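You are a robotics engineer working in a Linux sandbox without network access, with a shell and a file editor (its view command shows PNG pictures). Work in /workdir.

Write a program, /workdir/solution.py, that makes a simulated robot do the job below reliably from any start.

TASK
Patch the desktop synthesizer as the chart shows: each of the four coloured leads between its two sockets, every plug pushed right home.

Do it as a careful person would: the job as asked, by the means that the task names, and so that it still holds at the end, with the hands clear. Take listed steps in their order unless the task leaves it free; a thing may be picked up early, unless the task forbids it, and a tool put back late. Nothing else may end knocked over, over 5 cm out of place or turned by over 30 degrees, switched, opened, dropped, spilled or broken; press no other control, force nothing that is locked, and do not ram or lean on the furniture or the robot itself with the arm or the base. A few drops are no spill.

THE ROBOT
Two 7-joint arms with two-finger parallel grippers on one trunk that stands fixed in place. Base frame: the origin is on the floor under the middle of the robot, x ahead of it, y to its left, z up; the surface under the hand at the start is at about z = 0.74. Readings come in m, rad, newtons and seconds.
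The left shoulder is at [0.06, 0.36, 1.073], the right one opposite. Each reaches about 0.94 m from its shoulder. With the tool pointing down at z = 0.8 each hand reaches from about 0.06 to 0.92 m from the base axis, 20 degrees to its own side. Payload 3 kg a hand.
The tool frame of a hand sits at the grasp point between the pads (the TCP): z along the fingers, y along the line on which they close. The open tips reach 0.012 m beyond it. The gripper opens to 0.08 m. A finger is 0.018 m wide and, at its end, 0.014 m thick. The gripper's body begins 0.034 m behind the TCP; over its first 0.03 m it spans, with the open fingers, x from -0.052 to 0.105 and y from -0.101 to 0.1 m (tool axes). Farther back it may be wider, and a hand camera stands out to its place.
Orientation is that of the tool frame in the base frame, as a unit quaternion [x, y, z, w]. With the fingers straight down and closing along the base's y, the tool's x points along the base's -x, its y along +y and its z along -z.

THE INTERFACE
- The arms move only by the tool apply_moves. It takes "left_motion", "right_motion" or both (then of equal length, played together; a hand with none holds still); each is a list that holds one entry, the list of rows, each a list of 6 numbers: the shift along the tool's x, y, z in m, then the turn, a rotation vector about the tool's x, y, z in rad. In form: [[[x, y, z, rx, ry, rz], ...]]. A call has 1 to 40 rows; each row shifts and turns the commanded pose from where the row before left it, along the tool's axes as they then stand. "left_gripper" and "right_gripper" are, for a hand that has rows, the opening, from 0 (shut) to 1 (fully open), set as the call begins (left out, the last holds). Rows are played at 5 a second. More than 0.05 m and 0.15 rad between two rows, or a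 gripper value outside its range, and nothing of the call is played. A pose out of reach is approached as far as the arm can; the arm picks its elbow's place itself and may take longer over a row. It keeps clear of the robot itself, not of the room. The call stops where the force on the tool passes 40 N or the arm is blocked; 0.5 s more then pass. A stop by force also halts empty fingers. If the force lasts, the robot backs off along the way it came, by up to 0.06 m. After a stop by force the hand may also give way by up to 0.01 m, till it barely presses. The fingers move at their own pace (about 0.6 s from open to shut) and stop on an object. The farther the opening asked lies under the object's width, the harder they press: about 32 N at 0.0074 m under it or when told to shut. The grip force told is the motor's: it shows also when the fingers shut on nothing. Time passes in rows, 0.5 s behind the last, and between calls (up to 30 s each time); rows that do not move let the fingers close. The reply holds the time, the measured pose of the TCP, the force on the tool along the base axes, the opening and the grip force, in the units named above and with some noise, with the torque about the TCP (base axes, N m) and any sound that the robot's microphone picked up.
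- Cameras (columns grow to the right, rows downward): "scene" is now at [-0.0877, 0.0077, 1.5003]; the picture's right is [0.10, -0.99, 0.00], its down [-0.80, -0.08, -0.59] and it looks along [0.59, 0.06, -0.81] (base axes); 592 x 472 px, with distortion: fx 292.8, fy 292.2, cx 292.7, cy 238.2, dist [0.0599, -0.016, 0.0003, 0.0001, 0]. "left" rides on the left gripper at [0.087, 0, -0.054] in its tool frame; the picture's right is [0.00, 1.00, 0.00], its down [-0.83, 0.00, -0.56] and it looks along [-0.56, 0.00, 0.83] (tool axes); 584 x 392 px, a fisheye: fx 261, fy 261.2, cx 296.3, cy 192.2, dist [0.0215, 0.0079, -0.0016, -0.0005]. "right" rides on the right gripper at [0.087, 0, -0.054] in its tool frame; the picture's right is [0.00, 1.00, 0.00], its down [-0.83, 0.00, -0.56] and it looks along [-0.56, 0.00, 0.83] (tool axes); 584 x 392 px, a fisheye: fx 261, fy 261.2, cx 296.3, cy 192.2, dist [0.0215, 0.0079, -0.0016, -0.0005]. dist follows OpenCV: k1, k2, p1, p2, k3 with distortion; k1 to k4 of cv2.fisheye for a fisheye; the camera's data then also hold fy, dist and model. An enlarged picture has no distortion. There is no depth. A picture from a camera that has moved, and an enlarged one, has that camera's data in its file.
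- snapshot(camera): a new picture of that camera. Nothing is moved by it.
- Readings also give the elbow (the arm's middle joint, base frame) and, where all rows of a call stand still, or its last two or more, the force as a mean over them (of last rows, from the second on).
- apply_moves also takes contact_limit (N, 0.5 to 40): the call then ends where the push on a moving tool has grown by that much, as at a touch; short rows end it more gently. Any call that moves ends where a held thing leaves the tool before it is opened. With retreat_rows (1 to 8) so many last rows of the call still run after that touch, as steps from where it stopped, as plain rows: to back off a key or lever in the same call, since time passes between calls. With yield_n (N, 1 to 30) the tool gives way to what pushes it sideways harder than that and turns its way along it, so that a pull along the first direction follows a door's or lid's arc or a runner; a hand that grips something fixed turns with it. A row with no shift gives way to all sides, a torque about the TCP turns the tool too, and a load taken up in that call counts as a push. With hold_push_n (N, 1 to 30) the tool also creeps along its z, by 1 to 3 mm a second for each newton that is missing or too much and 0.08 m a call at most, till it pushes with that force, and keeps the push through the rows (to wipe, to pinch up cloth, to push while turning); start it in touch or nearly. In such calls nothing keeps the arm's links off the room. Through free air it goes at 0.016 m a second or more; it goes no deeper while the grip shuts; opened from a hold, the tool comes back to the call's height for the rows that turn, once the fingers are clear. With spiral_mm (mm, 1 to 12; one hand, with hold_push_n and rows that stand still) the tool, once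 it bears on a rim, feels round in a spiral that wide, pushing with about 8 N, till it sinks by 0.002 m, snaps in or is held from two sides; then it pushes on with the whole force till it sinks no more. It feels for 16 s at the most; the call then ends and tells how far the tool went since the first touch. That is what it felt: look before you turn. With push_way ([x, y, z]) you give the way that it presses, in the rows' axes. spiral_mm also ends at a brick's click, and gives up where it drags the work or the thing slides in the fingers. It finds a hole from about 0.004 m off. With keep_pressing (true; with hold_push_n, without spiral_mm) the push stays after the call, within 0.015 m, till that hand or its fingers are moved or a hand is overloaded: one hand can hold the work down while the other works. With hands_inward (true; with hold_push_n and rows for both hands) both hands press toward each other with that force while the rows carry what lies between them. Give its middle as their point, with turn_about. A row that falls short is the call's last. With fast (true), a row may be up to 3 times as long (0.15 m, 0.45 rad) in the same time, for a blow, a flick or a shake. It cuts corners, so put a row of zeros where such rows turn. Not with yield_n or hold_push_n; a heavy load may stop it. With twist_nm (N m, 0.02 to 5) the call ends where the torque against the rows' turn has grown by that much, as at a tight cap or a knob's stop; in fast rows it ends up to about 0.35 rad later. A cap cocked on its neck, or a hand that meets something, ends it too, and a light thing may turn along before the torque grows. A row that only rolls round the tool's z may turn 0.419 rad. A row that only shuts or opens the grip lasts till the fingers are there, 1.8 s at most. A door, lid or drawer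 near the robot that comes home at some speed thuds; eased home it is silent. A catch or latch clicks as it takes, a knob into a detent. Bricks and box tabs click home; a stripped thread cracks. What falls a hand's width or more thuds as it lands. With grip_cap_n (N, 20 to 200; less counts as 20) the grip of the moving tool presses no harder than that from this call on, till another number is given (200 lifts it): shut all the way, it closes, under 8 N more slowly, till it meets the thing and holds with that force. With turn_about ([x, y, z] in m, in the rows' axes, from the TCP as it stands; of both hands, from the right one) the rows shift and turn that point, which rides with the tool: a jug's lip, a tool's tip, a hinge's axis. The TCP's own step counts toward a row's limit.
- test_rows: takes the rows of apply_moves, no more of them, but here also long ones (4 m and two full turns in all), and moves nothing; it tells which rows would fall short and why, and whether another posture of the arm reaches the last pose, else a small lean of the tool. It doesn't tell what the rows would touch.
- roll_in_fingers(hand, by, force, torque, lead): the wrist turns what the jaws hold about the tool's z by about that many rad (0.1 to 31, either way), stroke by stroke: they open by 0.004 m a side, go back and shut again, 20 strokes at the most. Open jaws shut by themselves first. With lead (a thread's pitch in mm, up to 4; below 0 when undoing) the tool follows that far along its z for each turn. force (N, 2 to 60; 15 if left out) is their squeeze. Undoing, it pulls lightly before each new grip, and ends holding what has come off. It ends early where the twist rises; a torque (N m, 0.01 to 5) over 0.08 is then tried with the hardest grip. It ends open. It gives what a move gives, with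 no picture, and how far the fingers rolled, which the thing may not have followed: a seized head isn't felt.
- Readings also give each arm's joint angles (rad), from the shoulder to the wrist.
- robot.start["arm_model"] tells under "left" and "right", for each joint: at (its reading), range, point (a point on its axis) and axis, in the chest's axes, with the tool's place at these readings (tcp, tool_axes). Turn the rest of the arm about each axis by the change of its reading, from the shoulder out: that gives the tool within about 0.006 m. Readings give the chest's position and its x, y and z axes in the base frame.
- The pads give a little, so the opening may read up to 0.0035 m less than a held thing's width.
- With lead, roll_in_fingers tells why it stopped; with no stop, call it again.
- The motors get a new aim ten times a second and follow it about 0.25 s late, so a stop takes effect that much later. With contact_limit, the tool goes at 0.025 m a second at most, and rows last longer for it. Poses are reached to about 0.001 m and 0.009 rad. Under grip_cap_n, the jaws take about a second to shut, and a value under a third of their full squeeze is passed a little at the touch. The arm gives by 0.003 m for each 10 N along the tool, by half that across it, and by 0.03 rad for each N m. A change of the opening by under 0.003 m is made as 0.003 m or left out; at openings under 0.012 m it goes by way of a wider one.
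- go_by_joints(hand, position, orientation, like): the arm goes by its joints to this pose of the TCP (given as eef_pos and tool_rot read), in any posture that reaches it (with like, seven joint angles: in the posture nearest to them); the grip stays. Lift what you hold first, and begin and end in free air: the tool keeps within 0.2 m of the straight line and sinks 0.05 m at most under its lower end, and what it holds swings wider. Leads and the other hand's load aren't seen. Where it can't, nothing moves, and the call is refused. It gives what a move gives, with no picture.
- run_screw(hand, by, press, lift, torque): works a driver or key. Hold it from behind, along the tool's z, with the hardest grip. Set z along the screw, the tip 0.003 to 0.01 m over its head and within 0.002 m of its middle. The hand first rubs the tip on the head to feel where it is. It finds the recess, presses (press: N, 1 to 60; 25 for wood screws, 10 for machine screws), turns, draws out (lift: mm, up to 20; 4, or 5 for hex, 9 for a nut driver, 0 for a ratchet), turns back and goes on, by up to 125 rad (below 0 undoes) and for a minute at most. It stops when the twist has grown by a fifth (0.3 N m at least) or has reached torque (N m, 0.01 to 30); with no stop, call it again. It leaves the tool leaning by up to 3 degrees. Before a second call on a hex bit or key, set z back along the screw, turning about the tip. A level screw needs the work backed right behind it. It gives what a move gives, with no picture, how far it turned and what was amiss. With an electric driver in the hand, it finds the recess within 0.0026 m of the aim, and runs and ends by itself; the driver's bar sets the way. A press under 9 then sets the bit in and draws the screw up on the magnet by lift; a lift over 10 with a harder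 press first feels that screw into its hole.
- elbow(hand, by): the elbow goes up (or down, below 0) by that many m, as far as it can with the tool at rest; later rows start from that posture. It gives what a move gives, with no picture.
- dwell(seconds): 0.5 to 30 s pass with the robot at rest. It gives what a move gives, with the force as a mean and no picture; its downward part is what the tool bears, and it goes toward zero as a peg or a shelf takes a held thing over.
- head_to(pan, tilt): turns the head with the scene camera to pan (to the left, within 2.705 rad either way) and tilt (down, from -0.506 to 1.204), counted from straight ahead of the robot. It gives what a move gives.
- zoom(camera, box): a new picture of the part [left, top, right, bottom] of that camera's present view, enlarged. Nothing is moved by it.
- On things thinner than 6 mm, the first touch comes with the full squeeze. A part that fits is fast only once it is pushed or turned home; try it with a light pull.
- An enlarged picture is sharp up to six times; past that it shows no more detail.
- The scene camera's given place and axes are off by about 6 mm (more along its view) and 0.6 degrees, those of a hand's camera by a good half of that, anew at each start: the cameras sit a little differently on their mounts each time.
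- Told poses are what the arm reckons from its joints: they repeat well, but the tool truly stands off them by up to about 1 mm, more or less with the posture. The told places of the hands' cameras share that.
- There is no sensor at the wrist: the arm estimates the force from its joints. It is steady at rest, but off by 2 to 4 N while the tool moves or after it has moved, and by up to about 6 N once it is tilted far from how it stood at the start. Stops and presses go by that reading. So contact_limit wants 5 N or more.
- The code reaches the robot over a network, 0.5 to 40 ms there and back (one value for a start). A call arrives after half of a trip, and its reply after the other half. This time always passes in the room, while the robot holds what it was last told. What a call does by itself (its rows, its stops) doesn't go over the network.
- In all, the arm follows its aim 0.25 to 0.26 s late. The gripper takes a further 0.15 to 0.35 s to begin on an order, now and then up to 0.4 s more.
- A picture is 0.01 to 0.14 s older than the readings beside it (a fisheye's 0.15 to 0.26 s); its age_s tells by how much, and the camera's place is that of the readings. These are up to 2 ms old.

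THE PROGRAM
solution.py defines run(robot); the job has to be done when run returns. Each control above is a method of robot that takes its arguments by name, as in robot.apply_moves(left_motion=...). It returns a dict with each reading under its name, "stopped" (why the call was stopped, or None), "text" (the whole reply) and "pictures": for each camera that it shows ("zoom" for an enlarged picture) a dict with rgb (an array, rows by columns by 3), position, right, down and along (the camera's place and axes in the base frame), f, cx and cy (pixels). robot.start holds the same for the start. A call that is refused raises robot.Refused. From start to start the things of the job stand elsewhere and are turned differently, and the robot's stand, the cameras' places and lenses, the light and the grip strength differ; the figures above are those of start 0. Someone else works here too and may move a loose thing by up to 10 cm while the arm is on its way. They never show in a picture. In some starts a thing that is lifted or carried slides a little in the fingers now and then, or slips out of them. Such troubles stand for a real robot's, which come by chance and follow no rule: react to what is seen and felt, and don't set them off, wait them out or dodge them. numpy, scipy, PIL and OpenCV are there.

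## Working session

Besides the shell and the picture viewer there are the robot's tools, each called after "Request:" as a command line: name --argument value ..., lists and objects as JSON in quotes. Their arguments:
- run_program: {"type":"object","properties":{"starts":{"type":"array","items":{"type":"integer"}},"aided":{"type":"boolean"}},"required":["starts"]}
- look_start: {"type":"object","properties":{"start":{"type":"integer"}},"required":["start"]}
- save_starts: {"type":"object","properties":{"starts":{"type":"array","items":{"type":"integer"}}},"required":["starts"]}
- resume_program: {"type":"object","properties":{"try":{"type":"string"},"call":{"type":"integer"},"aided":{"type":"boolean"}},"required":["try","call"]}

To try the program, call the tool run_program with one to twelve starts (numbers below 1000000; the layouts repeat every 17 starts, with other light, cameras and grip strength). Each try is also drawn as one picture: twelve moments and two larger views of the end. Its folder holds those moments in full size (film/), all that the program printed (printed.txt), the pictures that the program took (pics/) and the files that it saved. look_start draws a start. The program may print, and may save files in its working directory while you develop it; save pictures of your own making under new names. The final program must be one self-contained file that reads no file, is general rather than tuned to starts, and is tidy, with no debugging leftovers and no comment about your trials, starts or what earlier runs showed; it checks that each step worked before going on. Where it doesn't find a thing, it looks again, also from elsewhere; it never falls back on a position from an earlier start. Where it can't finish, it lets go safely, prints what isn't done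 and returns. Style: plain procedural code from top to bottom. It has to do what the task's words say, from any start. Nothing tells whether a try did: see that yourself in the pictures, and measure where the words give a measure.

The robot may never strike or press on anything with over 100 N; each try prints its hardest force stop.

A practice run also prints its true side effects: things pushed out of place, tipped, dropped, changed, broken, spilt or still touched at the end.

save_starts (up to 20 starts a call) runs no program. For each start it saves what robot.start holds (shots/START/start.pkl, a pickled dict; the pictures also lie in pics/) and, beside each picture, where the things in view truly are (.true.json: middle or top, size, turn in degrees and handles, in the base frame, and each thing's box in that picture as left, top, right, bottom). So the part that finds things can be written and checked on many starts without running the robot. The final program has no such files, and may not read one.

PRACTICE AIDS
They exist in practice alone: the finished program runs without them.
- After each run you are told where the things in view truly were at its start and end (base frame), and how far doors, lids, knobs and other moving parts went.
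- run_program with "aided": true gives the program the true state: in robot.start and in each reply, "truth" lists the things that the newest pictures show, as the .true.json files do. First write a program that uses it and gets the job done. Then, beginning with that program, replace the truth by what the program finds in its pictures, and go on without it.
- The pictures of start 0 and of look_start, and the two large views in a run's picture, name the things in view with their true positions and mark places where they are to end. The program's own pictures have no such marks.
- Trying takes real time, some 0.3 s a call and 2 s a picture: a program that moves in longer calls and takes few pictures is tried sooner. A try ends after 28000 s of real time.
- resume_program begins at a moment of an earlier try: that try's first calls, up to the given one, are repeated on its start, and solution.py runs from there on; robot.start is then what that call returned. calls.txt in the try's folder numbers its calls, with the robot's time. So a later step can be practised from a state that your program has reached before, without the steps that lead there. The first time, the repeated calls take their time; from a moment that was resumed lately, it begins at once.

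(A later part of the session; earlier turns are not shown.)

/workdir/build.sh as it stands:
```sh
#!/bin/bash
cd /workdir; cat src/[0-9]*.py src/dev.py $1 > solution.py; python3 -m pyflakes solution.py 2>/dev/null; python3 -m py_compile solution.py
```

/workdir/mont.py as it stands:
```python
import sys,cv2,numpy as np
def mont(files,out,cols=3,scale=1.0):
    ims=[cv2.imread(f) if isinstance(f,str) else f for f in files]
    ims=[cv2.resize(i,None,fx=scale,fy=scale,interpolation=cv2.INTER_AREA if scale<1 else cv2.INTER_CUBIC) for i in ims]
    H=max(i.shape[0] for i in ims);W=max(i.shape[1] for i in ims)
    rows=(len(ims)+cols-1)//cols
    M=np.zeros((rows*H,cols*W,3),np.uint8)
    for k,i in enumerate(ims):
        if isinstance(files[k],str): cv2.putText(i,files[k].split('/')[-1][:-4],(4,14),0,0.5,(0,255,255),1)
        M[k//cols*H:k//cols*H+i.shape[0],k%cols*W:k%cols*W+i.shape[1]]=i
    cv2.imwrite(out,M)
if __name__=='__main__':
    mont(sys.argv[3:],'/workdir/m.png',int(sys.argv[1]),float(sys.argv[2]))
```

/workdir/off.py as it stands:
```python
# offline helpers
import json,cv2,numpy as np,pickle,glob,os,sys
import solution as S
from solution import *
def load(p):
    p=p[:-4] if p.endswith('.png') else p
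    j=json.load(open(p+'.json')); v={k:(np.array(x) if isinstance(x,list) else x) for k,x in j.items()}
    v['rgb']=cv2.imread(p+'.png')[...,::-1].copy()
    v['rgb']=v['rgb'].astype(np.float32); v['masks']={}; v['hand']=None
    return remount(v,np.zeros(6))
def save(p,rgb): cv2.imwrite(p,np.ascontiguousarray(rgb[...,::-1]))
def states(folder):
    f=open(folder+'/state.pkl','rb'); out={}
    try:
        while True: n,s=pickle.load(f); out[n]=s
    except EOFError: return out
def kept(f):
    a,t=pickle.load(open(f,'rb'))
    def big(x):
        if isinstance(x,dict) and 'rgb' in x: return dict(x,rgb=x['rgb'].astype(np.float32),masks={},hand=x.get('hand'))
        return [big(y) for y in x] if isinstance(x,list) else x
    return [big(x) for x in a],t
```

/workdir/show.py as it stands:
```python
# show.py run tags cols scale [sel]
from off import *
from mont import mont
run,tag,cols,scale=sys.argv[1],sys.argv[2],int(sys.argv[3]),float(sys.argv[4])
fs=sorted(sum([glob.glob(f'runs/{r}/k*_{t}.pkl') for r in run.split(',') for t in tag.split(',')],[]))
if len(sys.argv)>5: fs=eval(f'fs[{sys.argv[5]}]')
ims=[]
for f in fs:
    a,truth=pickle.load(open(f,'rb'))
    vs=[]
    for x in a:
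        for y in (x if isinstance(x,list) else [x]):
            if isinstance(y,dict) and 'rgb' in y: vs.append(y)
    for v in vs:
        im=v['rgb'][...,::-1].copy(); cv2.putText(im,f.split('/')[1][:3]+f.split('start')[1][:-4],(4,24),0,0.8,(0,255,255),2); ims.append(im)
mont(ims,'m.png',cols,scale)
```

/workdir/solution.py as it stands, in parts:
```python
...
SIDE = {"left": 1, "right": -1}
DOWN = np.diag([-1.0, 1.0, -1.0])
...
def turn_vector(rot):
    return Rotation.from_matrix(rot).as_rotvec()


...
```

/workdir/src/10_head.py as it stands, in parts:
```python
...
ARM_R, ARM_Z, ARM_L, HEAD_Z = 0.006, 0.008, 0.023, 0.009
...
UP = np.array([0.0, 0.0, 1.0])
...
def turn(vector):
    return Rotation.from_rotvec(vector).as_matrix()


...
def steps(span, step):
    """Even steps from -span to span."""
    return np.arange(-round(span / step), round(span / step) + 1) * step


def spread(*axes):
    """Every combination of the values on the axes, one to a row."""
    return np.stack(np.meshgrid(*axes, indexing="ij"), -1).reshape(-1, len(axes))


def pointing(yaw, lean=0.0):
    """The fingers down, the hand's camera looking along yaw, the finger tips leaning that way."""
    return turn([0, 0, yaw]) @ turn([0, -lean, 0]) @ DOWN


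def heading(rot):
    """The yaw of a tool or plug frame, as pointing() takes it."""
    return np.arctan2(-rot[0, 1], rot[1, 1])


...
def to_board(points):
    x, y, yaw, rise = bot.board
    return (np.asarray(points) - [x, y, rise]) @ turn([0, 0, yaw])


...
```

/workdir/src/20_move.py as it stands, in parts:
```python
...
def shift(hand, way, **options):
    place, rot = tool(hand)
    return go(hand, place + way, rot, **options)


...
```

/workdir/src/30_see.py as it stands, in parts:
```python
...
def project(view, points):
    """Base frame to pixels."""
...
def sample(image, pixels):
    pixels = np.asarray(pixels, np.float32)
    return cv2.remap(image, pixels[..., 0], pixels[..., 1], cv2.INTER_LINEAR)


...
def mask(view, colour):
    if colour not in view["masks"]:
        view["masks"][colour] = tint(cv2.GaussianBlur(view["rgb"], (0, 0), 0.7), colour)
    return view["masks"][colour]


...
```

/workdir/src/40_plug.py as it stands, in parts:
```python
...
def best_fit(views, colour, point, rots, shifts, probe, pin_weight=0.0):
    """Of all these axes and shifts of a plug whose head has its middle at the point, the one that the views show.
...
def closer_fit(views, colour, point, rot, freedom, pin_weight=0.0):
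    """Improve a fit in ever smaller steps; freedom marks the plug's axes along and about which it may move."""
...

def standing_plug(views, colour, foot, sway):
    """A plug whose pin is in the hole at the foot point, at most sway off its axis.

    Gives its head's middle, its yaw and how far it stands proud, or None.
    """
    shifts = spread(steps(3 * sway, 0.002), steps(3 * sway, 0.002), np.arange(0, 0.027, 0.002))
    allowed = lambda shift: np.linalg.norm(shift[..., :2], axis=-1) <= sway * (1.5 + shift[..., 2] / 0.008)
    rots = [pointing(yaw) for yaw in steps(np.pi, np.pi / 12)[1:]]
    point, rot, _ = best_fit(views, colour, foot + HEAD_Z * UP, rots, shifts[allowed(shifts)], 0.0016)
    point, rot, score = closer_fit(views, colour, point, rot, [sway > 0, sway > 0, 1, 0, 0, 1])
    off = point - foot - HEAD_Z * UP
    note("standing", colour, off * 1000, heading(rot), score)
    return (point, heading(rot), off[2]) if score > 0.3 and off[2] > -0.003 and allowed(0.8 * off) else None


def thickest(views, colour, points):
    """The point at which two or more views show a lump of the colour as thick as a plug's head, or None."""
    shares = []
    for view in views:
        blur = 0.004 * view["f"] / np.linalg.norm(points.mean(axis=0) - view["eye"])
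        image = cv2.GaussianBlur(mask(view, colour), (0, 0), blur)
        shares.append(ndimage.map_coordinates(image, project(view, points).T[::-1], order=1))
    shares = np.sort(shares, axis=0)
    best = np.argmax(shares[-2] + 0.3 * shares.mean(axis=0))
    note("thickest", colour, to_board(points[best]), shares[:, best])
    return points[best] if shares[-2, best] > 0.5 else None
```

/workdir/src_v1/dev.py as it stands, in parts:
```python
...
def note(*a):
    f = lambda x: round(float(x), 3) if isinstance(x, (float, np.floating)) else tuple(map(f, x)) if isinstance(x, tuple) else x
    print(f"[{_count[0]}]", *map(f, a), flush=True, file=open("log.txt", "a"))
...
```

View /workdir/m.png

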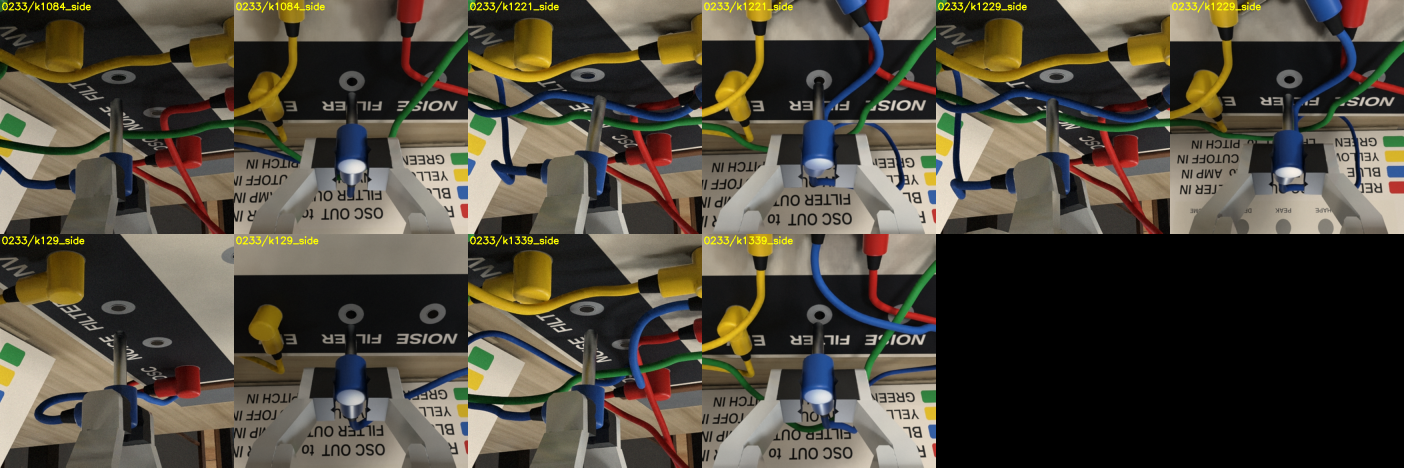

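```bash
cd /workdir && cat > drift.py <<'E'
import re,sys,glob,numpy as np
for d in sorted(sum([glob.glob('runs/'+a) for a in sys.argv[1:]],[])):
    out={}
    for h in('left','right'):
        rows=[(int(l.split()[0]),eval(re.search(r'q=(\[.*?\])',l).group(1))) for l in open(d+'/trace.txt') if l.split()[1]==h]
        q=np.array([r[1] for r in rows]); n=np.array([r[0] for r in rows])
        first=n[abs(q[:,2])>1.0]
        out[h]=(round(float(abs(q[:,0]).max()),1),round(float(abs(q[:,2]).max()),1),int(first[0]) if len(first) else None)
    print(d,out)
E
python3 drift.py "020_*" "023_*"; python3 - <<'E'
import pickle
s=pickle.load(open('/workdir/shots/0/start.pkl','rb')) if __import__('os').path.exists('/workdir/shots/0/start.pkl') else None
m=s['arm_model']['left']
for j in (m['joints'] if 'joints' in m else m): print(j)
E
```

```text
runs/020_start1 {'left': (0.8, 0.3, None), 'right': (0.7, 0.4, None)}
runs/020_start11 {'left': (0.9, 0.7, None), 'right': (0.5, 0.4, None)}
runs/020_start13 {'left': (0.6, 0.5, None), 'right': (0.7, 0.4, None)}
runs/020_start2 {'left': (0.9, 0.6, None), 'right': (0.4, 0.3, None)}
runs/020_start3 {'left': (0.6, 0.4, None), 'right': (0.9, 0.7, None)}
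runs/020_start6 {'left': (0.8, 0.6, None), 'right': (0.5, 0.4, None)}
runs/023_start13 {'left': (1.8, 1.9, 375), 'right': (1.2, 1.1, 389)}
runs/023_start14 {'left': (0.8, 0.7, None), 'right': (0.8, 0.7, None)}
runs/023_start2 {'left': (2.1, 2.3, 265), 'right': (2.8, 2.4, 178)}
runs/023_start3 {'left': (2.9, 2.4, 211), 'right': (2.6, 2.3, 200)}
runs/023_start6 {'left': (0.7, 0.3, None), 'right': (2.3, 2.2, 153)}
runs/023_start8 {'left': (2.8, 2.2, 317), 'right': (1.1, 1.0, 396)}
at
range
point
axis
slides
tcp
tool_axes
```

```bash
cd /workdir && grep " left " runs/023_start3/trace.txt | awk '$1<235' | sed -E 's/\{.*\} -> t=[0-9.]+//; s/F=.*q=/q=/' | cut -c1-110 | awk 'NR%2==0'
```

```text
11 left n=12  [0.7115, 0.1291, 0.9505] q=[0.246, 0.56, 0.113, 1.59, -0.073, 1.0, 0.384]  
17 left n=11  [0.6837, 0.1537, 0.9703] q=[0.195, 0.62, 0.134, 1.4, 0.01, 1.417, 0.302]  
23 left n=10  [0.6636, 0.0843, 0.8997] q=[0.34, 0.463, 0.087, 2.002, -0.194, 0.387, 0.267]  
46 left n=8  [0.6311, 0.3632, 0.9185] q=[0.044, 0.274, -0.051, 2.133, 0.016, 0.738, -0.019]  
54 left n=10  [0.6211, 0.338, 0.8601] q=[0.072, 0.365, -0.031, 2.182, 0.023, 0.595, 0.461]  
60 left n=6  [0.6218, 0.3378, 0.8343] q=[0.003, 0.422, 0.035, 2.178, -0.033, 0.534, 0.044]  
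62 left n=1  [0.6205, 0.3378, 0.8029] q=[0.009, 0.492, 0.03, 2.171, -0.037, 0.473, 0.047]  
64 left n=4  [0.6211, 0.3377, 0.8484] q=[0.005, 0.389, 0.035, 2.183, -0.03, 0.565, 0.042]  
66 left n=2  [0.7875, 0.1876, 0.8647] q=[0.19, 0.864, 0.058, 1.295, -0.047, 0.981, 0.246]  
75 left n=1  [0.7888, 0.1877, 0.856] q=[0.19, 0.883, 0.058, 1.285, -0.047, 0.974, 0.246]  
77 left n=7  [0.7882, 0.1886, 0.8416] q=[0.194, 0.904, 0.052, 1.286, -0.049, 0.953, 0.257]  
79 left n=4  [0.7882, 0.1885, 0.8205] q=[0.197, 0.942, 0.049, 1.274, -0.052, 0.93, 0.257]  
83 left n=14  [0.5032, 0.4502, 1.0515] q=[-0.08, -0.264, -0.117, 2.41, -0.033, 0.995, -0.178]  
111 left n=20  [0.6216, 0.4348, 0.8597] q=[0.37, 0.431, -0.496, 2.15, 0.344, 0.637, 0.079]  
117 left n=6  [0.6213, 0.4341, 0.8331] q=[0.272, 0.471, -0.391, 2.152, 0.321, 0.571, -0.372]  
119 left n=4  [0.6212, 0.4344, 0.8025] q=[0.258, 0.543, -0.367, 2.135, 0.393, 0.525, -0.417]  
121 left n=20  [0.7854, 0.0781, 0.8798] q=[0.536, 1.007, -0.284, 1.026, 0.258, 1.145, 0.26]  
130 left n=1  [0.7888, 0.0781, 0.8545] q=[0.513, 1.075, -0.269, 0.962, 0.267, 1.15, 0.26]  
132 left n=1  [0.7889, 0.0793, 0.8544] q=[0.515, 1.073, -0.272, 0.963, 0.264, 1.152, 0.269]  
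134 left n=14  [0.7881, 0.0785, 0.8201] q=[0.524, 1.108, -0.267, 1.0, 0.255, 1.058, 0.265] ['heard: snap'] 
136 left n=7  [0.7848, 0.0797, 0.8622] q=[0.527, 1.035, -0.271, 1.016, 0.237, 1.133, 0.272]  
154 left n=15  [0.716, 0.1232, 0.9283] q=[0.476, 0.504, -0.185, 1.848, 1.004, 0.595, -1.599]  
172 left n=10  [0.6212, 0.2908, 0.8601] q=[0.796, 0.476, -0.668, 2.149, 0.482, 0.663, -0.665]  
176 left n=4  [0.622, 0.2898, 0.8022] q=[0.771, 0.628, -0.62, 2.11, 0.654, 0.602, -0.421]  
178 left n=4  [0.6215, 0.2893, 0.8481] q=[0.862, 0.541, -0.73, 2.133, 0.572, 0.675, -0.363]  
180 left n=2  [0.7178, 0.1065, 0.8642] q=[0.869, 0.841, -0.634, 1.529, 0.565, 0.958, 0.061]  
189 left n=1  [0.7185, 0.1054, 0.8549] q=[0.867, 0.855, -0.625, 1.532, 0.569, 0.929, 0.058]  
191 left n=14  [0.7189, 0.1062, 0.82] q=[0.85, 0.915, -0.602, 1.525, 0.621, 0.876, 0.026] ['heard: snap'] 
193 left n=7  [0.7164, 0.1074, 0.8633] q=[0.871, 0.833, -0.632, 1.548, 0.564, 0.939, 0.052]  
211 left n=15  [0.6435, 0.2061, 0.9278] q=[2.194, -0.649, -2.009, 2.251, -0.213, 0.302, -0.929]  
229 left n=10  [0.6205, 0.3856, 0.8604] q=[2.201, -0.581, -2.244, 2.142, -0.695, 0.738, -0.035]  
233 left n=4  [0.6229, 0.3847, 0.8029] q=[2.244, -0.738, -2.311, 2.098, -0.88, 0.695, -0.295]  
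```

```bash
cd /workdir && python3 - <<'E'
import pickle
s=pickle.load(open('/workdir/shots/0/start.pkl','rb'))
m=s['arm_model']['left']
print(m['range']); print(m['point'])
E
grep -n "def rest" -A10 src_v1/20_move.py; sed -n '470,475p;483,503p' runs/023_start3/trace.txt | cut -c1-200
cat > t.py <<'E'
from off import *
import time
from multiprocessing import Pool
S.note=lambda *a:None
def one(f):
    a,t=kept(f); views,colour,near=a
    t0=time.time()
    point = thickest(views, colour, near + spread(steps(0.11, 0.003), steps(0.11, 0.003), steps(0.06, 0.003)))
    if point is None: return f+' none'
    rots = [pointing(yaw, lean) @ turn(spin * UP) for yaw, lean, spin in spread(steps(np.pi, np.pi / 12)[1:], [0.6, 0.95, 1.3,1.65,2.0], steps(0.5, 0.5))]
    point, rot, _ = best_fit(views, colour, point, rots, spread(*[steps(0.006, 0.002)] * 3), 0.002, 0.7)
    for _ in range(2): point, rot, score = closer_fit(views, colour, point, rot, np.ones(6), 0.7)
    tr=min([x for x in t if x['name']==colour+' angled plug'],key=lambda x:x['centre'][2])
    return f"{f[11:-12]} {score:.2f} pin {rot[:,2]} arm {-rot[:,0]} tilt {np.degrees(np.arccos(-rot[2,2])):.0f} true {tr['tilt']} off {((tr['centre']-point)@rot*1000).round(1)} {time.time()-t0:.1f}s"
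fs=sorted(glob.glob('runs/023_start[38]/k*_hanging.pkl'),key=lambda f:(f[:16],int(f.split('/k')[1].split('_')[0])))
with Pool(4) as p:
    for l in p.map(one,fs): print(l)
E
nproc; python3 t.py
```

```text
[[-2.86234, 2.86234], [-1.72788, 1.72788], [-2.86234, 2.86234], [0.10472, 3.03687], [-2.86234, 2.86234], [-0.57596, 3.12414], [-3.64774, 2.07694]]
[[0.06, 0.36, 0.0], [0.06, 0.36, 0.0], [-0.0552, 0.3697, 0.2941], [0.0202, 0.3547, 0.3241], [0.3692, 0.2971, 0.1535], [0.3692, 0.2971, 0.1535], [0.4562, 0.2838, 0.0464]]
64:def rest(hand):
65-    """Up and out to the hand's own side, clear of the board and of the head's view."""
66-    place, rot = tool(hand)
67-    lifted = np.array([place[0], place[1], max(place[2], 0.93)])
68-    aside = np.array([0.50, 0.45 * SIDE[hand], 1.05])
69-    if np.linalg.norm(place - aside) > 0.01:
70-        travel(hand, [(lifted, rot), (aside, DOWN)], within=0.01)
71-
72-
470 zoom
471 right n=15 {'right_gripper': 0.42500000000000004} -> t=791.7 [0.5856, -0.0182, 0.9617] F=[0.1, -2.9, -0.2] T=[0.01, -0.15, 0.4] gap=0.0343 q=[1.988, 1.15, -1.401, 2.257, 2.58, 0.707, -2.166]  
472 right n=4 {'contact_limit': 10} -> t=793.5 [0.6073, -0.004, 0.9474] F=[1.0, -3.0, 0.4] T=[0.04, -0.15, 0.49] gap=0.0343 q=[1.908, 1.189, -1.354, 2.166, 2.604, 0.709, -2.157]  
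473 right n=4 {'right_gripper': 0.0} -> t=795.2 [0.6072, -0.0038, 0.9474] F=[1.1, -3.1, 0.4] T=[0.06, -0.16, 0.5] gap=0.0 q=[1.908, 1.187, -1.356, 2.166, 2.604, 0.709, -2.157]  
474 right n=4 {'right_gripper': 0.42500000000000004} -> t=796.9 [0.6072, -0.0038, 0.9474] F=[1.1, -3.1, 0.4] T=[0.05, -0.14, 0.51] gap=0.0341 q=[1.908, 1.187, -1.354, 2.166, 2.604, 0.709, -2.157]  
475 right n=2 {} -> t=797.9 [0.5637, -0.0337, 0.9754] F=[0.7, -3.3, -1.9] T=[0.25, -0.38, 0.44] gap=0.0341 q=[2.073, 1.115, -1.461, 2.354, 2.564, 0.731, -2.182]  
483 zoom
484 right n=15 {'right_gripper': 0.42500000000000004} -> t=823.2 [0.6092, 0.0135, 0.9542] F=[-0.3, -2.7, -0.7] T=[0.01, -0.37, 0.29] gap=0.0341 q=[1.972, 1.457, -1.419, 2.096, 2.402, 0.616, -1.822]  
485 right n=4 {'contact_limit': 10} -> t=825.0 [0.6306, 0.0241, 0.9388] F=[-0.2, -2.4, -0.5] T=[-0.02, -0.12, 0.23] gap=0.0341 q=[1.885, 1.428, -1.368, 1.991, 2.414, 0.562, -1.864]  
486 right n=1 {'contact_limit': 10} -> t=825.7 [0.6318, 0.024, 0.9388] F=[-0.2, -2.5, -0.6] T=[0.01, -0.18, 0.25] gap=0.0341 q=[1.881, 1.428, -1.368, 1.99, 2.412, 0.562, -1.864]  
487 right n=4 {'right_gripper': 0.0} -> t=827.4 [0.632, 0.024, 0.9387] F=[-0.1, -2.6, -0.7] T=[0.03, -0.18, 0.26] gap=0.0145 q=[1.881, 1.428, -1.368, 1.99, 2.412, 0.562, -1.864]  
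488 left n=3 {} -> t=828.6 [0.5951, 0.0182, 1.2171] F=[-1.5, -0.4, -0.7] T=[0.13, -0.38, 0.14] gap=0.0147 q=[1.41, -0.04, -0.829, 1.876, -0.047, 0.843, 1.15]  
489 left n=19 {} -> t=832.9 [0.645, 0.1495, 1.1078] F=[1.0, -0.8, -0.1] T=[0.25, 0.06, 0.18] gap=0.0147 q=[1.218, 0.066, -0.967, 2.047, 0.719, 0.789, -1.314]  
490 right n=22 {} -> t=839.3 [0.7157, -0.0047, 0.8829] F=[-0.3, 0.2, 0.2] T=[0.03, 0.06, -0.03] gap=0.0145 q=[0.661, 0.84, -0.23, 1.311, 0.197, 1.004, 0.391]  
491 right n=2 {'contact_limit': 10} -> t=840.6 [0.7162, -0.0034, 0.8647] F=[-0.2, -0.7, 0.3] T=[0.16, -0.01, 0.01] gap=0.0145 q=[0.658, 0.876, -0.225, 1.293, 0.204, 0.993, 0.405]  
492 dwell
493 snapshot
494 left n=6 {} -> t=843.6 [0.6456, 0.1503, 0.9274] F=[0.1, -1.6, 0.5] T=[0.12, -0.1, 0.05] gap=0.0143 q=[1.063, 0.449, -0.813, 2.098, 1.326, 0.735, -1.819]  
495 dwell
496 zoom
497 dwell
498 zoom
499 right n=1 {'contact_limit': 10} -> t=847.4 [0.7172, -0.0043, 0.8554] F=[-1.5, -0.8, 0.0] T=[-0.04, -0.06, 0.01] gap=0.0145 q=[0.653, 0.894, -0.222, 1.288, 0.208, 0.984, 0.403]  
500 right n=8 {'contact_limit': 7} -> t=849.5 [0.7178, -0.0049, 0.8403] F=[-0.5, -1.1, -0.8] T=[0.18, -0.07, 0.01] gap=0.0145 q=[0.648, 0.918, -0.216, 1.285, 0.209, 0.963, 0.401]  
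501 right n=14 {'hold_push_n': 30, 'push_way': [-0.001999980000199998, 5.999940000599995e-06, 0.9999980000199999], 'yield_n': 3} -> t=852.8 [0.7248, -0.0025, 0.8274] F=[1.3, -2.2, 30.2] T=[0.04, 0.06,
502 right n=14 {'hold_push_n': 30, 'push_way': [0.017974094745956928, -0.006071356436217761, 0.9998200190779778], 'yield_n': 3} -> t=856.2 [0.7248, -0.0025, 0.8274] F=[1.3, -2.1, 29.3] T=[0.05, 0.06, 
503 right n=4 {} -> t=857.5 [0.7201, -0.004, 0.8421] F=[-1.3, -0.1, -0.5] T=[-0.13, -0.1, -0.03] gap=0.0145 q=[0.641, 0.927, -0.209, 1.262, 0.201, 0.979, 0.408]  
2
art3/k462 0.67 pin [-0.913  0.014  0.407] arm [0.364 0.479 0.799] tilt 114 true 113 off [10.3 14.3 10.7] 6.5s
art3/k470 1.26 pin [-0.148 -0.902  0.405] arm [-0.066  0.418  0.906] tilt 114 true 113 off [-10.4   2.5  14.7] 6.9s
art3/k483 1.25 pin [-0.103 -0.896  0.432] arm [-0.084  0.441  0.894] tilt 116 true 116 off [-11.    0.7  14.7] 6.2s
art3/k660 1.19 pin [ 0.858 -0.367  0.359] arm [-0.352  0.089  0.932] tilt 111 true 112 off [-10.3   0.6  15.3] 6.0s
art3/k668 0.82 pin [ 0.901 -0.302  0.311] arm [-0.427 -0.492  0.759] tilt 108 true 111 off [13.   0.5 10.1] 6.4s
art3/k676 1.23 pin [0.56  0.707 0.432] arm [-0.251 -0.352  0.902] tilt 116 true 112 off [-9.7 -1.9 14.7] 7.4s
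art3/k686 1.00 pin [ 0.904 -0.108  0.413] arm [-0.422 -0.086  0.903] tilt 114 true 112 off [-10.6   0.6  15. ] 7.4s
art3/k696 0.92 pin [ 0.871 -0.195  0.452] arm [-0.492 -0.332  0.805] tilt 117 true 112 off [-11.8   1.   12.2] 7.3s
art3/k757 1.19 pin [ 0.86  -0.367  0.356] arm [-0.349  0.088  0.933] tilt 111 true 112 off [-10.6  -0.2  15.2] 7.3s
art3/k765 1.13 pin [ 0.866 -0.361  0.345] arm [-0.462 -0.314  0.83 ] tilt 110 true 112 off [-9.7  4.1 14.9] 7.4s
art3/k773 0.98 pin [0.6   0.678 0.424] arm [-0.104 -0.46   0.882] tilt 115 true 112 off [-18.2 -10.2  -0.2] 6.7s
art3/k783 0.98 pin [ 0.884 -0.185  0.43 ] arm [-0.455 -0.122  0.882] tilt 115 true 112 off [-10.6   0.8  14.7] 7.7s
art3/k793 1.02 pin [ 0.876 -0.196  0.441] arm [-0.469 -0.136  0.873] tilt 116 true 112 off [-11.    0.7  14.4] 7.7s
art3/k855 1.17 pin [ 0.87  -0.345  0.352] arm [-0.457 -0.299  0.838] tilt 111 true 112 off [-9.9  4.2 15.4] 7.2s
art3/k863 0.96 pin [0.888 0.202 0.414] arm [-0.374 -0.209  0.904] tilt 114 true 112 off [-7.1  0.  14.7] 6.7s
art3/k871 1.03 pin [0.543 0.731 0.414] arm [-0.208 -0.36   0.909] tilt 114 true 112 off [-5.  -7.1 17.7] 5.8s
art3/k881 0.86 pin [ 0.861 -0.249  0.443] arm [-0.506 -0.328  0.798] tilt 116 true 112 off [-6.1  5.7 16.3] 5.6s
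art3/k889 1.22 pin [-0.105  0.911  0.398] arm [ 0.016 -0.399  0.917] tilt 113 true 112 off [-10.9  -1.   14.9] 6.8s
art3/k950 1.23 pin [ 0.856 -0.363  0.367] arm [-0.378  0.042  0.925] tilt 112 true 112 off [-10.4   0.1  15.5] 7.7s
art3/k958 1.12 pin [ 0.833 -0.407  0.374] arm [-0.504 -0.279  0.818] tilt 112 true 112 off [-8.9  4.9 15. ] 7.5s
art3/k966 1.24 pin [0.634 0.661 0.401] arm [-0.233 -0.331  0.914] tilt 114 true 112 off [-10.   -0.9  14.9] 7.6s
art3/k976 0.83 pin [ 0.849 -0.284  0.445] arm [-0.525 -0.371  0.766] tilt 116 true 112 off [-6.4  6.1 15.6] 5.7s
art3/k984 0.81 pin [ 0.552  0.157 -0.819] arm [0.427 0.79  0.439] tilt 35 true 112 off [  4.6  -9.2 -13.4] 7.9s
art3/k1170 1.18 pin [0.888 0.275 0.369] arm [-0.346 -0.128  0.929] tilt 112 true 109 off [-9.9  0.7 15.3] 7.2s
art3/k1180 1.09 pin [-0.498  0.793  0.35 ] arm [ 0.145 -0.322  0.936] tilt 110 true 109 off [-10.3  -1.6  14.3] 6.1s
art3/k1190 1.04 pin [-0.552  0.732  0.399] arm [ 0.003 -0.477  0.879] tilt 114 true 109 off [-9.5 -4.  14.4] 7.7s
art3/k1200 1.02 pin [-0.372  0.835  0.405] arm [-0.049 -0.453  0.89 ] tilt 114 true 109 off [-12.2  -1.2  14.1] 7.3s
art3/k1210 1.07 pin [-0.226  0.921  0.319] arm [ 0.099 -0.304  0.948] tilt 109 true 109 off [-12.    0.5  14.9] 6.3s
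art3/k1281 1.26 pin [0.637 0.686 0.351] arm [-0.261 -0.237  0.936] tilt 111 true 109 off [-10.7  -1.3  14.8] 6.8s
art3/k1291 1.15 pin [-0.773  0.554  0.309] arm [ 0.187 -0.266  0.946] tilt 108 true 109 off [-11.9  -0.1  14. ] 6.4s
art3/k1301 1.07 pin [-0.864  0.286  0.414] arm [ 0.366 -0.206  0.907] tilt 114 true 109 off [-9.2 -4.2 12.9] 7.4s
art3/k1318 1.19 pin [-0.767  0.509  0.39 ] arm [ 0.279 -0.282  0.918] tilt 113 true 112 off [-11.4  -0.7  14.2] 6.7s
art3/k1328 1.27 pin [-0.777  0.494  0.389] arm [ 0.24  -0.339  0.91 ] tilt 113 true 112 off [-11.9  -0.5  14.2] 4.7s
art8/k136 1.04 pin [-0.265  0.8   -0.538] arm [-0.436  0.398  0.807] tilt 57 true 58 off [-10.6  -3.3  16. ] 6.9s
runs/023_start8/k146_hanging.pkl none
runs/023_start8/k156_hanging.pkl none
art8/k164 0.98 pin [ 0.67   0.505 -0.544] arm [0.514 0.213 0.831] tilt 57 true 57 off [-10.2   1.7  14.4] 6.8s
art8/k175 0.99 pin [ 0.119  0.827 -0.55 ] arm [0.257 0.51  0.821] tilt 57 true 58 off [-11.    2.7  15.6] 3.9s
```

```bash
cd /workdir && for s in 6 2 13; do grep "fit_board\|match_panel" runs/023_start$s/log.txt | head -12 | cut -c1-150; echo; done; ls shots | tr '\n' ' '
```

```text
[5] match_panel 0.891 [ 0.725 -0.054  0.017  0.   ]
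[13] match_panel 0.887 [ 0.725 -0.066 -0.013  0.   ]
[25] fit_board left [10, 10, 9, 10, 10] [ -0.316  -2.58   20.232   0.214  -2.231   0.082   2.943  -0.599  -0.298 -12.16 ] 0.623
[29] match_panel 0.864 [ 0.724 -0.068 -0.005  0.   ]
[41] fit_board right [10, 10, 9, 10, 10] [-0.129  1.647  5.751  0.403  1.449 -1.951  0.231 -6.93   0.577 -1.982] 0.361
[45] match_panel 0.898 [ 0.727 -0.052  0.001  0.   ]
[67] fit_board None [8] [ 0.912 -2.651  7.153  0.003] 0.583
[95] match_panel 0.894 [ 0.728 -0.051  0.008  0.   ]
[136] fit_board None [8] [-0.586  0.38   0.278  0.004] 0.765
[164] match_panel 0.905 [ 0.728 -0.051  0.008  0.   ]
[199] fit_board None [7] [ 0.118  0.406 -1.187  0.001] 0.573
[228] fit_board None [5] [-0.651 -0.319  2.895  0.002] 0.436

[5] match_panel 0.845 [ 0.736 -0.1   -0.035  0.   ]
[13] match_panel 0.881 [ 0.726 -0.103 -0.013  0.   ]
[25] fit_board left [10, 10, 9, 10, 9] [-4.994 -1.972  8.127  0.496 -0.704 -2.168 -7.244  6.147 -2.711  1.005] 0.588
[29] match_panel 0.86 [ 0.718 -0.108 -0.017  0.   ]
[41] fit_board right [10, 10, 8, 10, 10] [ 2.548  2.812  6.133  0.769  1.814  3.656 -0.797  2.509 -2.243  1.766] 0.364
[45] match_panel 0.84 [ 0.736 -0.1   -0.028  0.001]
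[68] fit_board None [8] [ 1.132 -0.973  6.86   0.001] 0.301
[97] fit_board None [9] [-1.038  1.507 -5.53   0.003] 0.389
[125] fit_board None [8] [ 0.564 -1.3    6.903  0.007] 1.042
[152] match_panel 0.85 [ 0.737 -0.097 -0.02   0.001]
[194] fit_board None [6] [ 0.225  0.295 -1.484  0.002] 0.681
[221] fit_board None [6] [-1.409  0.837 -4.956 -0.003] 0.988

[5] match_panel 0.93 [0.74  0.097 0.017 0.   ]
[13] match_panel 0.88 [0.728 0.091 0.005 0.   ]
[25] fit_board left [10, 10, 9, 10, 10] [ 0.856  0.413 -6.374 -0.835 -0.073 -1.689  2.305 -4.707  1.46   4.718] 0.436
[29] match_panel 0.864 [0.732 0.091 0.004 0.   ]
[41] fit_board right [10, 10, 8, 10, 10] [-1.688 -1.227 -8.    -0.836 -0.535 -2.256  3.741  2.643  1.091  0.533] 0.73
[45] match_panel 0.923 [ 0.739  0.096  0.013 -0.001]
[67] fit_board None [9] [0.083 0.663 0.92  0.001] 0.713
[120] fit_board None [6] [-1.621  0.871  2.408 -0.001] 0.432
[128] fit_board None [6] [ 0.048 -0.251 -1.265 -0.001] 0.393
[136] fit_board None [6] [0.046 0.478 1.287 0.   ] 0.294
[147] fit_board None [6] [-0.002 -0.014  0.054 -0.001] 0.439
[158] fit_board None [6] [ 0.28  -0.156  0.204  0.001] 0.367

0 1 10 11 12 13 14 15 16 2 3 4 5 6 7 8 9 
```

```bash
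cd /workdir && cat > ik.py <<'E'
import pickle,numpy as np
from solution import turn,turn_vector,pointing,UP,DOWN,SIDE,unit
M=pickle.load(open('/workdir/shots/0/start.pkl','rb'))['arm_model']
def fk(h,q):
    m=M[h]; R=np.eye(3); t=np.zeros(3); P=[];A=[]
    for p,a,d in zip(np.array(m['point']),np.array(m['axis']),q-np.array(m['at'])):
        P.append(R@p+t);A.append(R@a); r=turn(a*d); t=t+R@(p-r@p); R=R@r
    ax=np.array(m['tool_axes']).T
    return R@np.array(m['tcp'])+t+[0,0,1.073],R@ax,np.array(P)+[0,0,1.073],np.array(A)
def follow(h,q,p1,R1,n=60):
    p0,R0,_,_=fk(h,q); w=turn_vector(R0.T@R1); Q=[]
    for s in np.linspace(0,1,n):
        for _ in range(3):
            p,R,P,A=fk(h,q); J=np.vstack([np.cross(A,p-P).T,A.T])
            e=np.r_[p0+(p1-p0)*s-p,turn_vector(R0@turn(w*s)@R.T)]
            q=q+J.T@np.linalg.solve(J@J.T+1e-4*np.eye(6),e)
        Q.append(q)
    Q=np.array(Q); r=np.array(M[h]['range'])
    return q,min((Q-r[:,0]).min(),(r[:,1]-Q).min()),P[:,2].min(),P[3]
if __name__=='__main__':
  np.set_printoptions(precision=2,suppress=True,linewidth=200)
  for h in SIDE:
    s=SIDE[h]
    for spot in ([0.56,-0.04*s,0.95],):
      for hd in (-0.5,-0.9,-1.3,-1.7,0.4,0.9):
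        for lean in (0.95,1.5,2.0):
            q=np.array(M[h]['at']); q=follow(h,q,np.array([0.6,0.25*s,1.0]),DOWN)[0]
            R=pointing(hd*s,lean); p=np.array(spot)
            q,m0,_,_=follow(h,q,p-0.1*R[:,2]*[1,1,0]+0.05*UP,pointing(hd*s,0.45))
            q,m,z,el=follow(h,q,p,R)
            print(h,hd,lean,q,round(min(m,m0),2),round(z,2),el)
E
python3 ik.py
```

```text
left -0.5 0.95 [ 0.35  0.34  0.28  2.05 -2.46  0.24  2.47] -0.39 1.01 [0.22 0.28 1.34]
left -0.5 1.5 [ 0.22  0.37  0.5   2.31 -2.91  1.04  2.86] -0.78 0.96 [0.23 0.28 1.34]
left -0.5 2.0 [ 0.35  0.62  0.37  2.31 -3.09  1.78  2.9 ] -0.84 0.91 [0.28 0.25 1.29]
left -0.9 0.95 [ 0.43  0.34  0.29  2.02  2.5   0.17 -2.69] 0.37 1.01 [0.21 0.26 1.34]
left -0.9 1.5 [ 0.42  0.34  0.18  2.29  2.78  0.99 -3.02] 0.08 0.96 [0.22 0.27 1.34]
left -0.9 2.0 [ 0.33  0.6   0.23  2.29  2.74  1.7  -3.15] 0.09 0.91 [0.29 0.26 1.29]
left -1.3 0.95 [ 0.11  0.36  0.56  2.11  1.68  0.39 -2.26] 0.72 1.01 [0.23 0.3  1.34]
left -1.3 1.5 [ 0.09  0.43  0.4   2.19  2.15  1.03 -2.8 ] 0.7 0.96 [0.26 0.31 1.33]
left -1.3 2.0 [ 0.01  0.7   0.41  2.14  2.16  1.59 -3.  ] 0.64 0.91 [0.32 0.32 1.27]
left -1.7 0.95 [-0.01  0.43  0.59  2.04  1.16  0.71 -2.13] 0.82 1.01 [0.26 0.32 1.33]
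left -1.7 1.5 [-0.14  0.61  0.59  2.01  1.54  1.11 -2.56] 0.82 0.96 [0.3  0.35 1.29]
left -1.7 2.0 [-0.22  0.9   0.63  1.91  1.61  1.5  -2.74] 0.82 0.91 [0.35 0.37 1.22]
left 0.4 0.95 [ 0.66  0.39  0.2   2.   -1.36  0.98  2.2 ] -0.13 1.01 [0.2  0.23 1.33]
left 0.4 1.5 [ 0.83  0.54  0.16  1.99 -1.74  1.46  2.52] -0.44 0.96 [0.21 0.18 1.3 ]
left 0.4 2.0 [ 0.98  0.78  0.03  1.89 -1.93  1.9   2.65] -0.57 0.91 [0.21 0.13 1.24]
left 0.9 0.95 [ 0.81  0.57  0.13  1.68 -1.    1.39  2.28] -0.21 1.01 [0.22 0.18 1.29]
left 0.9 1.5 [ 1.01  0.79 -0.    1.56 -1.28  1.76  2.38] -0.31 0.96 [0.21 0.12 1.24]
left 0.9 2.0 [ 1.14  1.03 -0.15  1.44 -1.48  2.04  2.37] -0.3 0.91 [0.2  0.08 1.17]
right -0.5 0.95 [ 0.41  0.34  0.23  2.04 -2.47  0.23  2.5 ] -0.42 1.01 [ 0.22 -0.27  1.34]
right -0.5 1.5 [ 0.29  0.36  0.43  2.3  -2.9   1.03  2.88] -0.8 0.96 [ 0.22 -0.28  1.34]
right -0.5 2.0 [ 0.41  0.6   0.31  2.31 -3.06  1.78  2.93] -0.86 0.91 [ 0.27 -0.24  1.29]
right -0.9 0.95 [ 0.46  0.34  0.26  2.02  2.48  0.17 -2.67] 0.38 1.01 [ 0.21 -0.26  1.34]
right -0.9 1.5 [ 0.48  0.34  0.13  2.29  2.78  1.   -3.01] 0.08 0.96 [ 0.22 -0.27  1.34]
right -0.9 2.0 [ 0.38  0.59  0.17  2.29  2.76  1.72 -3.13] 0.08 0.91 [ 0.28 -0.26  1.29]
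right -1.3 0.95 [ 0.19  0.34  0.47  2.11  1.69  0.42 -2.25] 0.72 1.01 [ 0.23 -0.29  1.35]
right -1.3 1.5 [ 0.17  0.42  0.33  2.2   2.17  1.06 -2.78] 0.7 0.96 [ 0.25 -0.3   1.33]
right -1.3 2.0 [ 0.08  0.68  0.35  2.14  2.19  1.62 -2.98] 0.66 0.91 [ 0.32 -0.31  1.27]
right -1.7 0.95 [ 0.06  0.41  0.5   2.03  1.19  0.74 -2.14] 0.82 1.01 [ 0.25 -0.31  1.33]
right -1.7 1.5 [-0.07  0.58  0.51  2.01  1.58  1.15 -2.56] 0.82 0.96 [ 0.3  -0.34  1.3 ]
right -1.7 2.0 [-0.15  0.87  0.55  1.91  1.66  1.55 -2.74] 0.82 0.91 [ 0.35 -0.36  1.22]
right 0.4 0.95 [ 0.72  0.39  0.14  2.   -1.34  0.96  2.2 ] -0.12 1.01 [ 0.2  -0.22  1.33]
right 0.4 1.5 [ 0.88  0.54  0.1   1.99 -1.73  1.44  2.52] -0.45 0.96 [ 0.2  -0.17  1.3 ]
right 0.4 2.0 [ 1.03  0.78 -0.02  1.89 -1.9   1.87  2.66] -0.58 0.91 [ 0.21 -0.12  1.24]
right 0.9 0.95 [ 0.85  0.57  0.07  1.69 -0.97  1.37  2.27] -0.2 1.01 [ 0.21 -0.18  1.29]
right 0.9 1.5 [ 1.05  0.79 -0.06  1.56 -1.25  1.74  2.38] -0.3 0.96 [ 0.2  -0.12  1.24]
right 0.9 2.0 [ 1.18  1.03 -0.2   1.44 -1.45  2.02  2.37] -0.29 0.91 [ 0.2  -0.08  1.17]
```

```bash
cd /workdir && sed -i 's/^fs=sorted(sum(\(.*\),\[\]))$/fs=sorted(sum(\1,[]),key=lambda f:(f.split("\/k")[0],int(f.split("\/k")[1].split("_")[0])))/' show.py && python3 show.py 023_start13 side 6 0.42 "1:5" && cp m.png m1.png && python3 show.py 023_start3 side 6 0.42 "7:9" && python3 -c "
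import cv2,numpy as np
a,b=cv2.imread('m1.png'),cv2.imread('m.png'); w=max(a.shape[1],b.shape[1]); p=lambda x:np.pad(x,((0,0),(0,w-x.shape[1]),(0,0))); cv2.imwrite('m.png',np.vstack([p(a),p(b)]))"; sed -n '111,119p' runs/023_start13/trace.txt | cut -c1-260
```

```text
111 left n=4 {} -> t=162.7 [0.619, 0.3655, 0.8471] F=[-0.2, -1.9, 0.1] T=[0.15, -0.09, 0.01] gap=0.0148 q=[0.365, 0.417, -0.363, 2.183, 0.26, 0.585, -0.195]  
112 left n=5 {} -> t=164.2 [0.6191, 0.3653, 0.9308] F=[-0.5, -1.4, 0.3] T=[0.17, -0.07, -0.17] gap=0.0148 q=[0.401, 0.241, -0.417, 2.171, 0.138, 0.756, -0.113]  
113 left n=5 {} -> t=165.7 [0.5743, 0.319, 1.0001] F=[1.0, -0.1, 0.9] T=[-0.03, 0.02, -0.21] gap=0.0148 q=[0.433, -0.134, -0.374, 2.59, -0.154, 0.229, 0.188]  
114 left n=10 {'contact_limit': 12} -> t=177.9 [0.5728, 0.3198, 1.2812] F=[0.3, -1.6, 1.7] T=[0.23, 0.01, -0.05] gap=0.0146 q=[0.466, -0.424, -0.316, 2.098, -0.187, 0.998, 0.209]  stopped in row 9 (left hand): the force on the tool changed by as much as was as
115 right n=7 {'right_gripper': 0.42500000000000004} -> t=179.9 [0.5, -0.45, 1.0969] F=[0.5, 0.5, 2.6] T=[-0.1, 0.27, -0.02] gap=0.0346 q=[0.101, -0.33, -0.279, 2.342, -0.101, 1.119, -0.12]  
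116 right n=3 {} -> t=181.0 [0.5001, -0.4499, 1.0508] F=[1.1, -0.2, 3.3] T=[0.09, 0.16, 0.08] gap=0.0346 q=[0.099, -0.281, -0.288, 2.421, -0.096, 0.995, -0.127]  
117 left n=24 {} -> t=186.3 [0.7893, 0.2147, 0.8806] F=[0.5, -0.3, 1.1] T=[0.05, 0.17, -0.01] gap=0.0146 q=[0.398, 0.848, -0.283, 1.312, 0.246, 1.014, 0.077]  
118 left n=2 {'contact_limit': 10} -> t=187.6 [0.789, 0.2139, 0.8637] F=[-0.2, -0.2, 2.9] T=[0.02, 0.0, 0.09] gap=0.0146 q=[0.394, 0.873, -0.274, 1.316, 0.251, 0.986, 0.075]  
119 dwell
```

View /workdir/m.png

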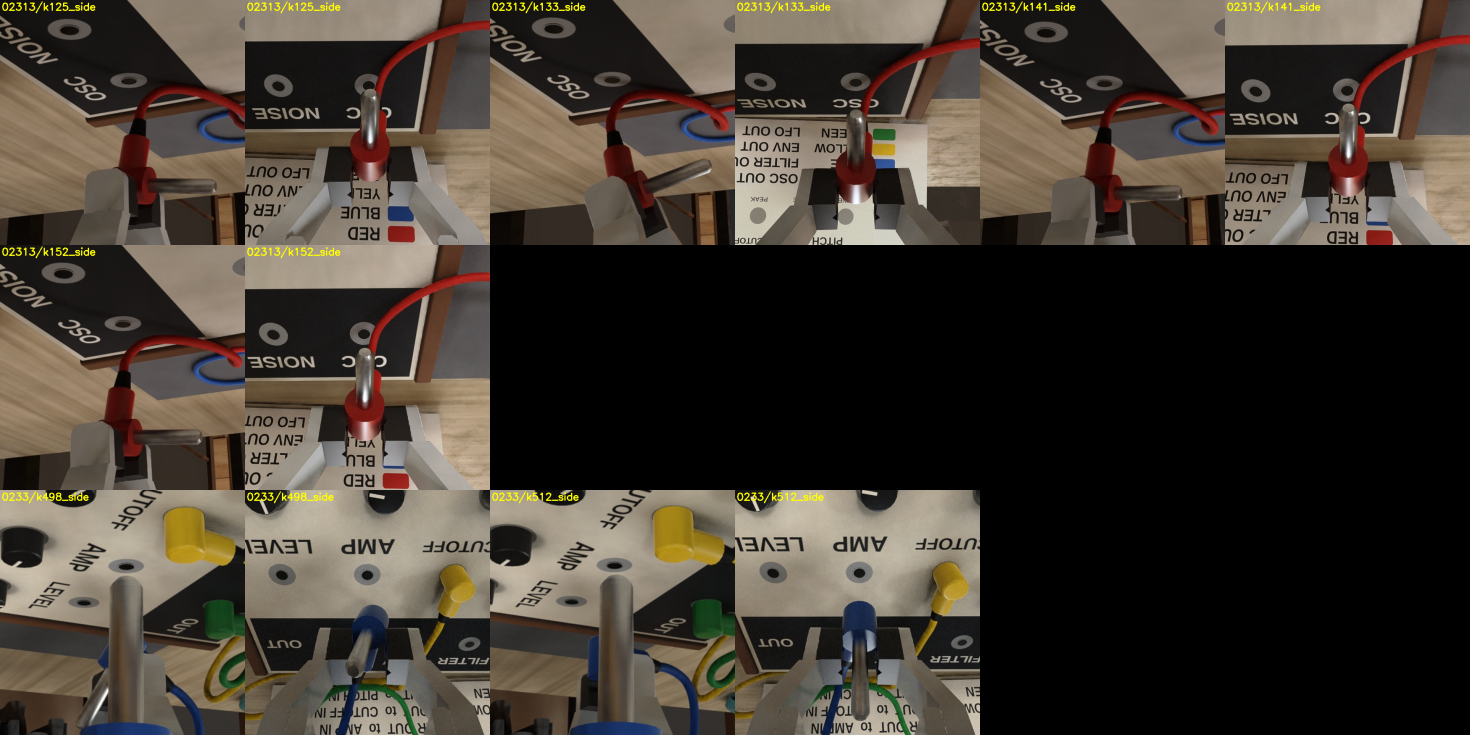

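```bash
cd /workdir && cp -r src src_v2 && python3 - <<'E'
import re
p='src/40_plug.py'; s=open(p).read()
s=s[:s.index('def standing_plug')]+'''def standing_plug(views, colour, foot, sway):
    """A plug whose pin is in the hole at the foot point, its head within a few times sway of the hole's axis.

    Gives its head's middle, its yaw and how far it stands proud, or None.
    """
    shifts = spread(steps(4 * sway, 0.002), steps(4 * sway, 0.002), np.arange(0, 0.027, 0.002))
    allowed = lambda shift: np.linalg.norm(shift[..., :2], axis=-1) <= sway * (2.5 + shift[..., 2] / 0.01)
    rots = [pointing(yaw) for yaw in steps(np.pi, np.pi / 12)[1:]]
    point, rot, _ = best_fit(views, colour, foot + HEAD_Z * UP, rots, shifts[allowed(shifts)], 0.0016)
    point, rot, score = closer_fit(views, colour, point, rot, [sway > 0, sway > 0, 1, 0, 0, 1])
    off = point - foot - HEAD_Z * UP
    note("standing", colour, off * 1000, heading(rot), score)
    plausible = len(views) == 1 or (off[2] > -0.005 and allowed(0.7 * off))
    return (point, heading(rot), off[2]) if score > 0.45 and plausible else None


def thickest(views, colour, points):
    """The point at which two or more views show a lump of the colour as thick as a plug's head, or None."""
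    shares = []
    for view in views:
        blur = 0.004 * view["f"] / np.linalg.norm(points.mean(axis=0) - view["eye"])
        image = cv2.GaussianBlur(mask(view, colour), (0, 0), blur)
        shares.append(ndimage.map_coordinates(image, project(view, points).T[::-1], order=1))
    shares = np.sort(shares, axis=0)
    best = np.argmax(shares[-2] + shares.mean(axis=0))
    note("thickest", colour, to_board(points[best]), shares[:, best])
    return points[best] if shares[-2, best] > 0.5 else None


def loose_plug(views, colour, points):
    """A plug that lies or hangs in any attitude among these points: its head's middle, its axes and the fit's score."""
    point = thickest(views, colour, points)
    if point is None:
        return None, None, 0.0
    rots = np.array([pointing(2.4 * k, np.arcsin(k / 75)) for k in range(-75, 76)])
    arms = point - rots[:, None, :, 0] * np.linspace(0.01, 0.02, 6)[:, None]
    covered = np.mean([sample(mask(view, colour), project(view, arms)).mean(axis=1) for view in views], axis=0)
    rots = [rot @ turn([spin, 0, 0]) for rot in rots[np.argsort(-covered)[:18]] for spin in steps(np.pi, np.pi / 9)[1:]]
    point, rot, _ = best_fit(views, colour, point, rots, spread(*[steps(0.005, 0.0025)] * 3), 0.002, 0.7)
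    for _ in range(2):
        point, rot, score = closer_fit(views, colour, point, rot, np.ones(6), 0.7)
    note("loose", to_board(point), rot[:, 2], -rot[:, 0], score)
    return point, rot, score
'''
open(p,'w').write(s)
E
./build.sh; cat > t.py <<'E'
from off import *
import time
from multiprocessing import Pool
S.note=lambda *a:None
def one(f):
    a,t=kept(f); views,colour,near=a
    t0=time.time()
    point,rot,score=loose_plug(views, colour, near + spread(steps(0.11, 0.003), steps(0.11, 0.003), steps(0.06, 0.003)))
    if point is None: return f+' none'
    tr=min([x for x in t if x['name']==colour+' angled plug'],key=lambda x:x['centre'][2])
    return f"{f[11:-12]} {score:.2f} tilt {np.degrees(np.arccos(-rot[2,2])):.0f}/{tr['tilt']} {((tr['centre']-point)@rot*1000-[-10.5,0,15]).round(0)} {time.time()-t0:.0f}s"
fs=sorted(glob.glob('runs/023_start[38]/k*_hanging.pkl'),key=lambda f:(f[:16],int(f.split('/k')[1].split('_')[0])))
with Pool(2) as p:
    r=p.map(one,fs)
    for i in range(0,len(r),2): print(' | '.join(r[i:i+2]))
E
python3 t.py
```

```text
art3/k462 0.71 tilt 112/113 [ 19.  -5. -26.] 2s | art3/k470 1.25 tilt 116/113 [ 1.  4. -0.] 2s
art3/k483 0.89 tilt 104/116 [ 16. -12.  -3.] 2s | art3/k660 1.18 tilt 110/112 [ 1.  5. -0.] 2s
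art3/k668 0.80 tilt 108/111 [23.  4. -4.] 2s | art3/k676 1.24 tilt 116/112 [ 1. -2. -0.] 2s
art3/k686 1.00 tilt 116/112 [-0.  1.  0.] 2s | art3/k696 0.91 tilt 127/112 [17. -6. -0.] 2s
art3/k757 1.15 tilt 110/112 [ 1.  4. -0.] 2s | art3/k765 1.12 tilt 110/112 [ 1.  4. -0.] 2s
art3/k773 1.12 tilt 115/112 [ -6. -12. -15.] 2s | art3/k783 0.99 tilt 115/112 [-0.  0. -0.] 2s
art3/k793 1.08 tilt 114/112 [-0. -0. -1.] 2s | art3/k855 1.10 tilt 114/112 [0. 2. 0.] 2s
art3/k863 0.95 tilt 120/112 [7. 4. 1.] 2s | art3/k871 0.96 tilt 118/112 [ 7. -8.  3.] 2s
art3/k881 1.09 tilt 115/112 [-0.  0.  0.] 2s | art3/k889 1.21 tilt 113/112 [-1. -1. -0.] 2s
art3/k950 1.16 tilt 111/112 [ 2. -6.  0.] 2s | art3/k958 1.16 tilt 115/112 [1. 2. 0.] 2s
art3/k966 1.22 tilt 115/112 [ 0. -1.  0.] 2s | art3/k976 0.98 tilt 115/112 [-1.  1.  0.] 2s
art3/k984 0.77 tilt 75/112 [14. -0. -5.] 2s | art3/k1170 1.16 tilt 113/109 [1. 1. 0.] 2s
art3/k1180 1.08 tilt 111/109 [-0. -2. -1.] 2s | art3/k1190 1.02 tilt 108/109 [ 0. -2. -1.] 2s
art3/k1200 1.09 tilt 108/109 [-1.  0. -0.] 2s | art3/k1210 1.07 tilt 109/109 [-1.  0. -0.] 2s
art3/k1281 1.23 tilt 114/109 [ 1. -2. -0.] 2s | art3/k1291 1.16 tilt 108/109 [-1.  0. -1.] 2s
art3/k1301 1.16 tilt 109/109 [-1. -0. -1.] 2s | art3/k1318 1.18 tilt 112/112 [-1. -1. -1.] 2s
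art3/k1328 1.28 tilt 113/112 [-1. -1. -1.] 2s | art8/k136 1.05 tilt 58/58 [-2.  2.  1.] 2s
runs/023_start8/k146_hanging.pkl none | runs/023_start8/k156_hanging.pkl none
art8/k164 1.03 tilt 59/57 [ 0. -0.  0.] 2s | art8/k175 1.00 tilt 61/58 [-2.  1.  1.] 2s
```

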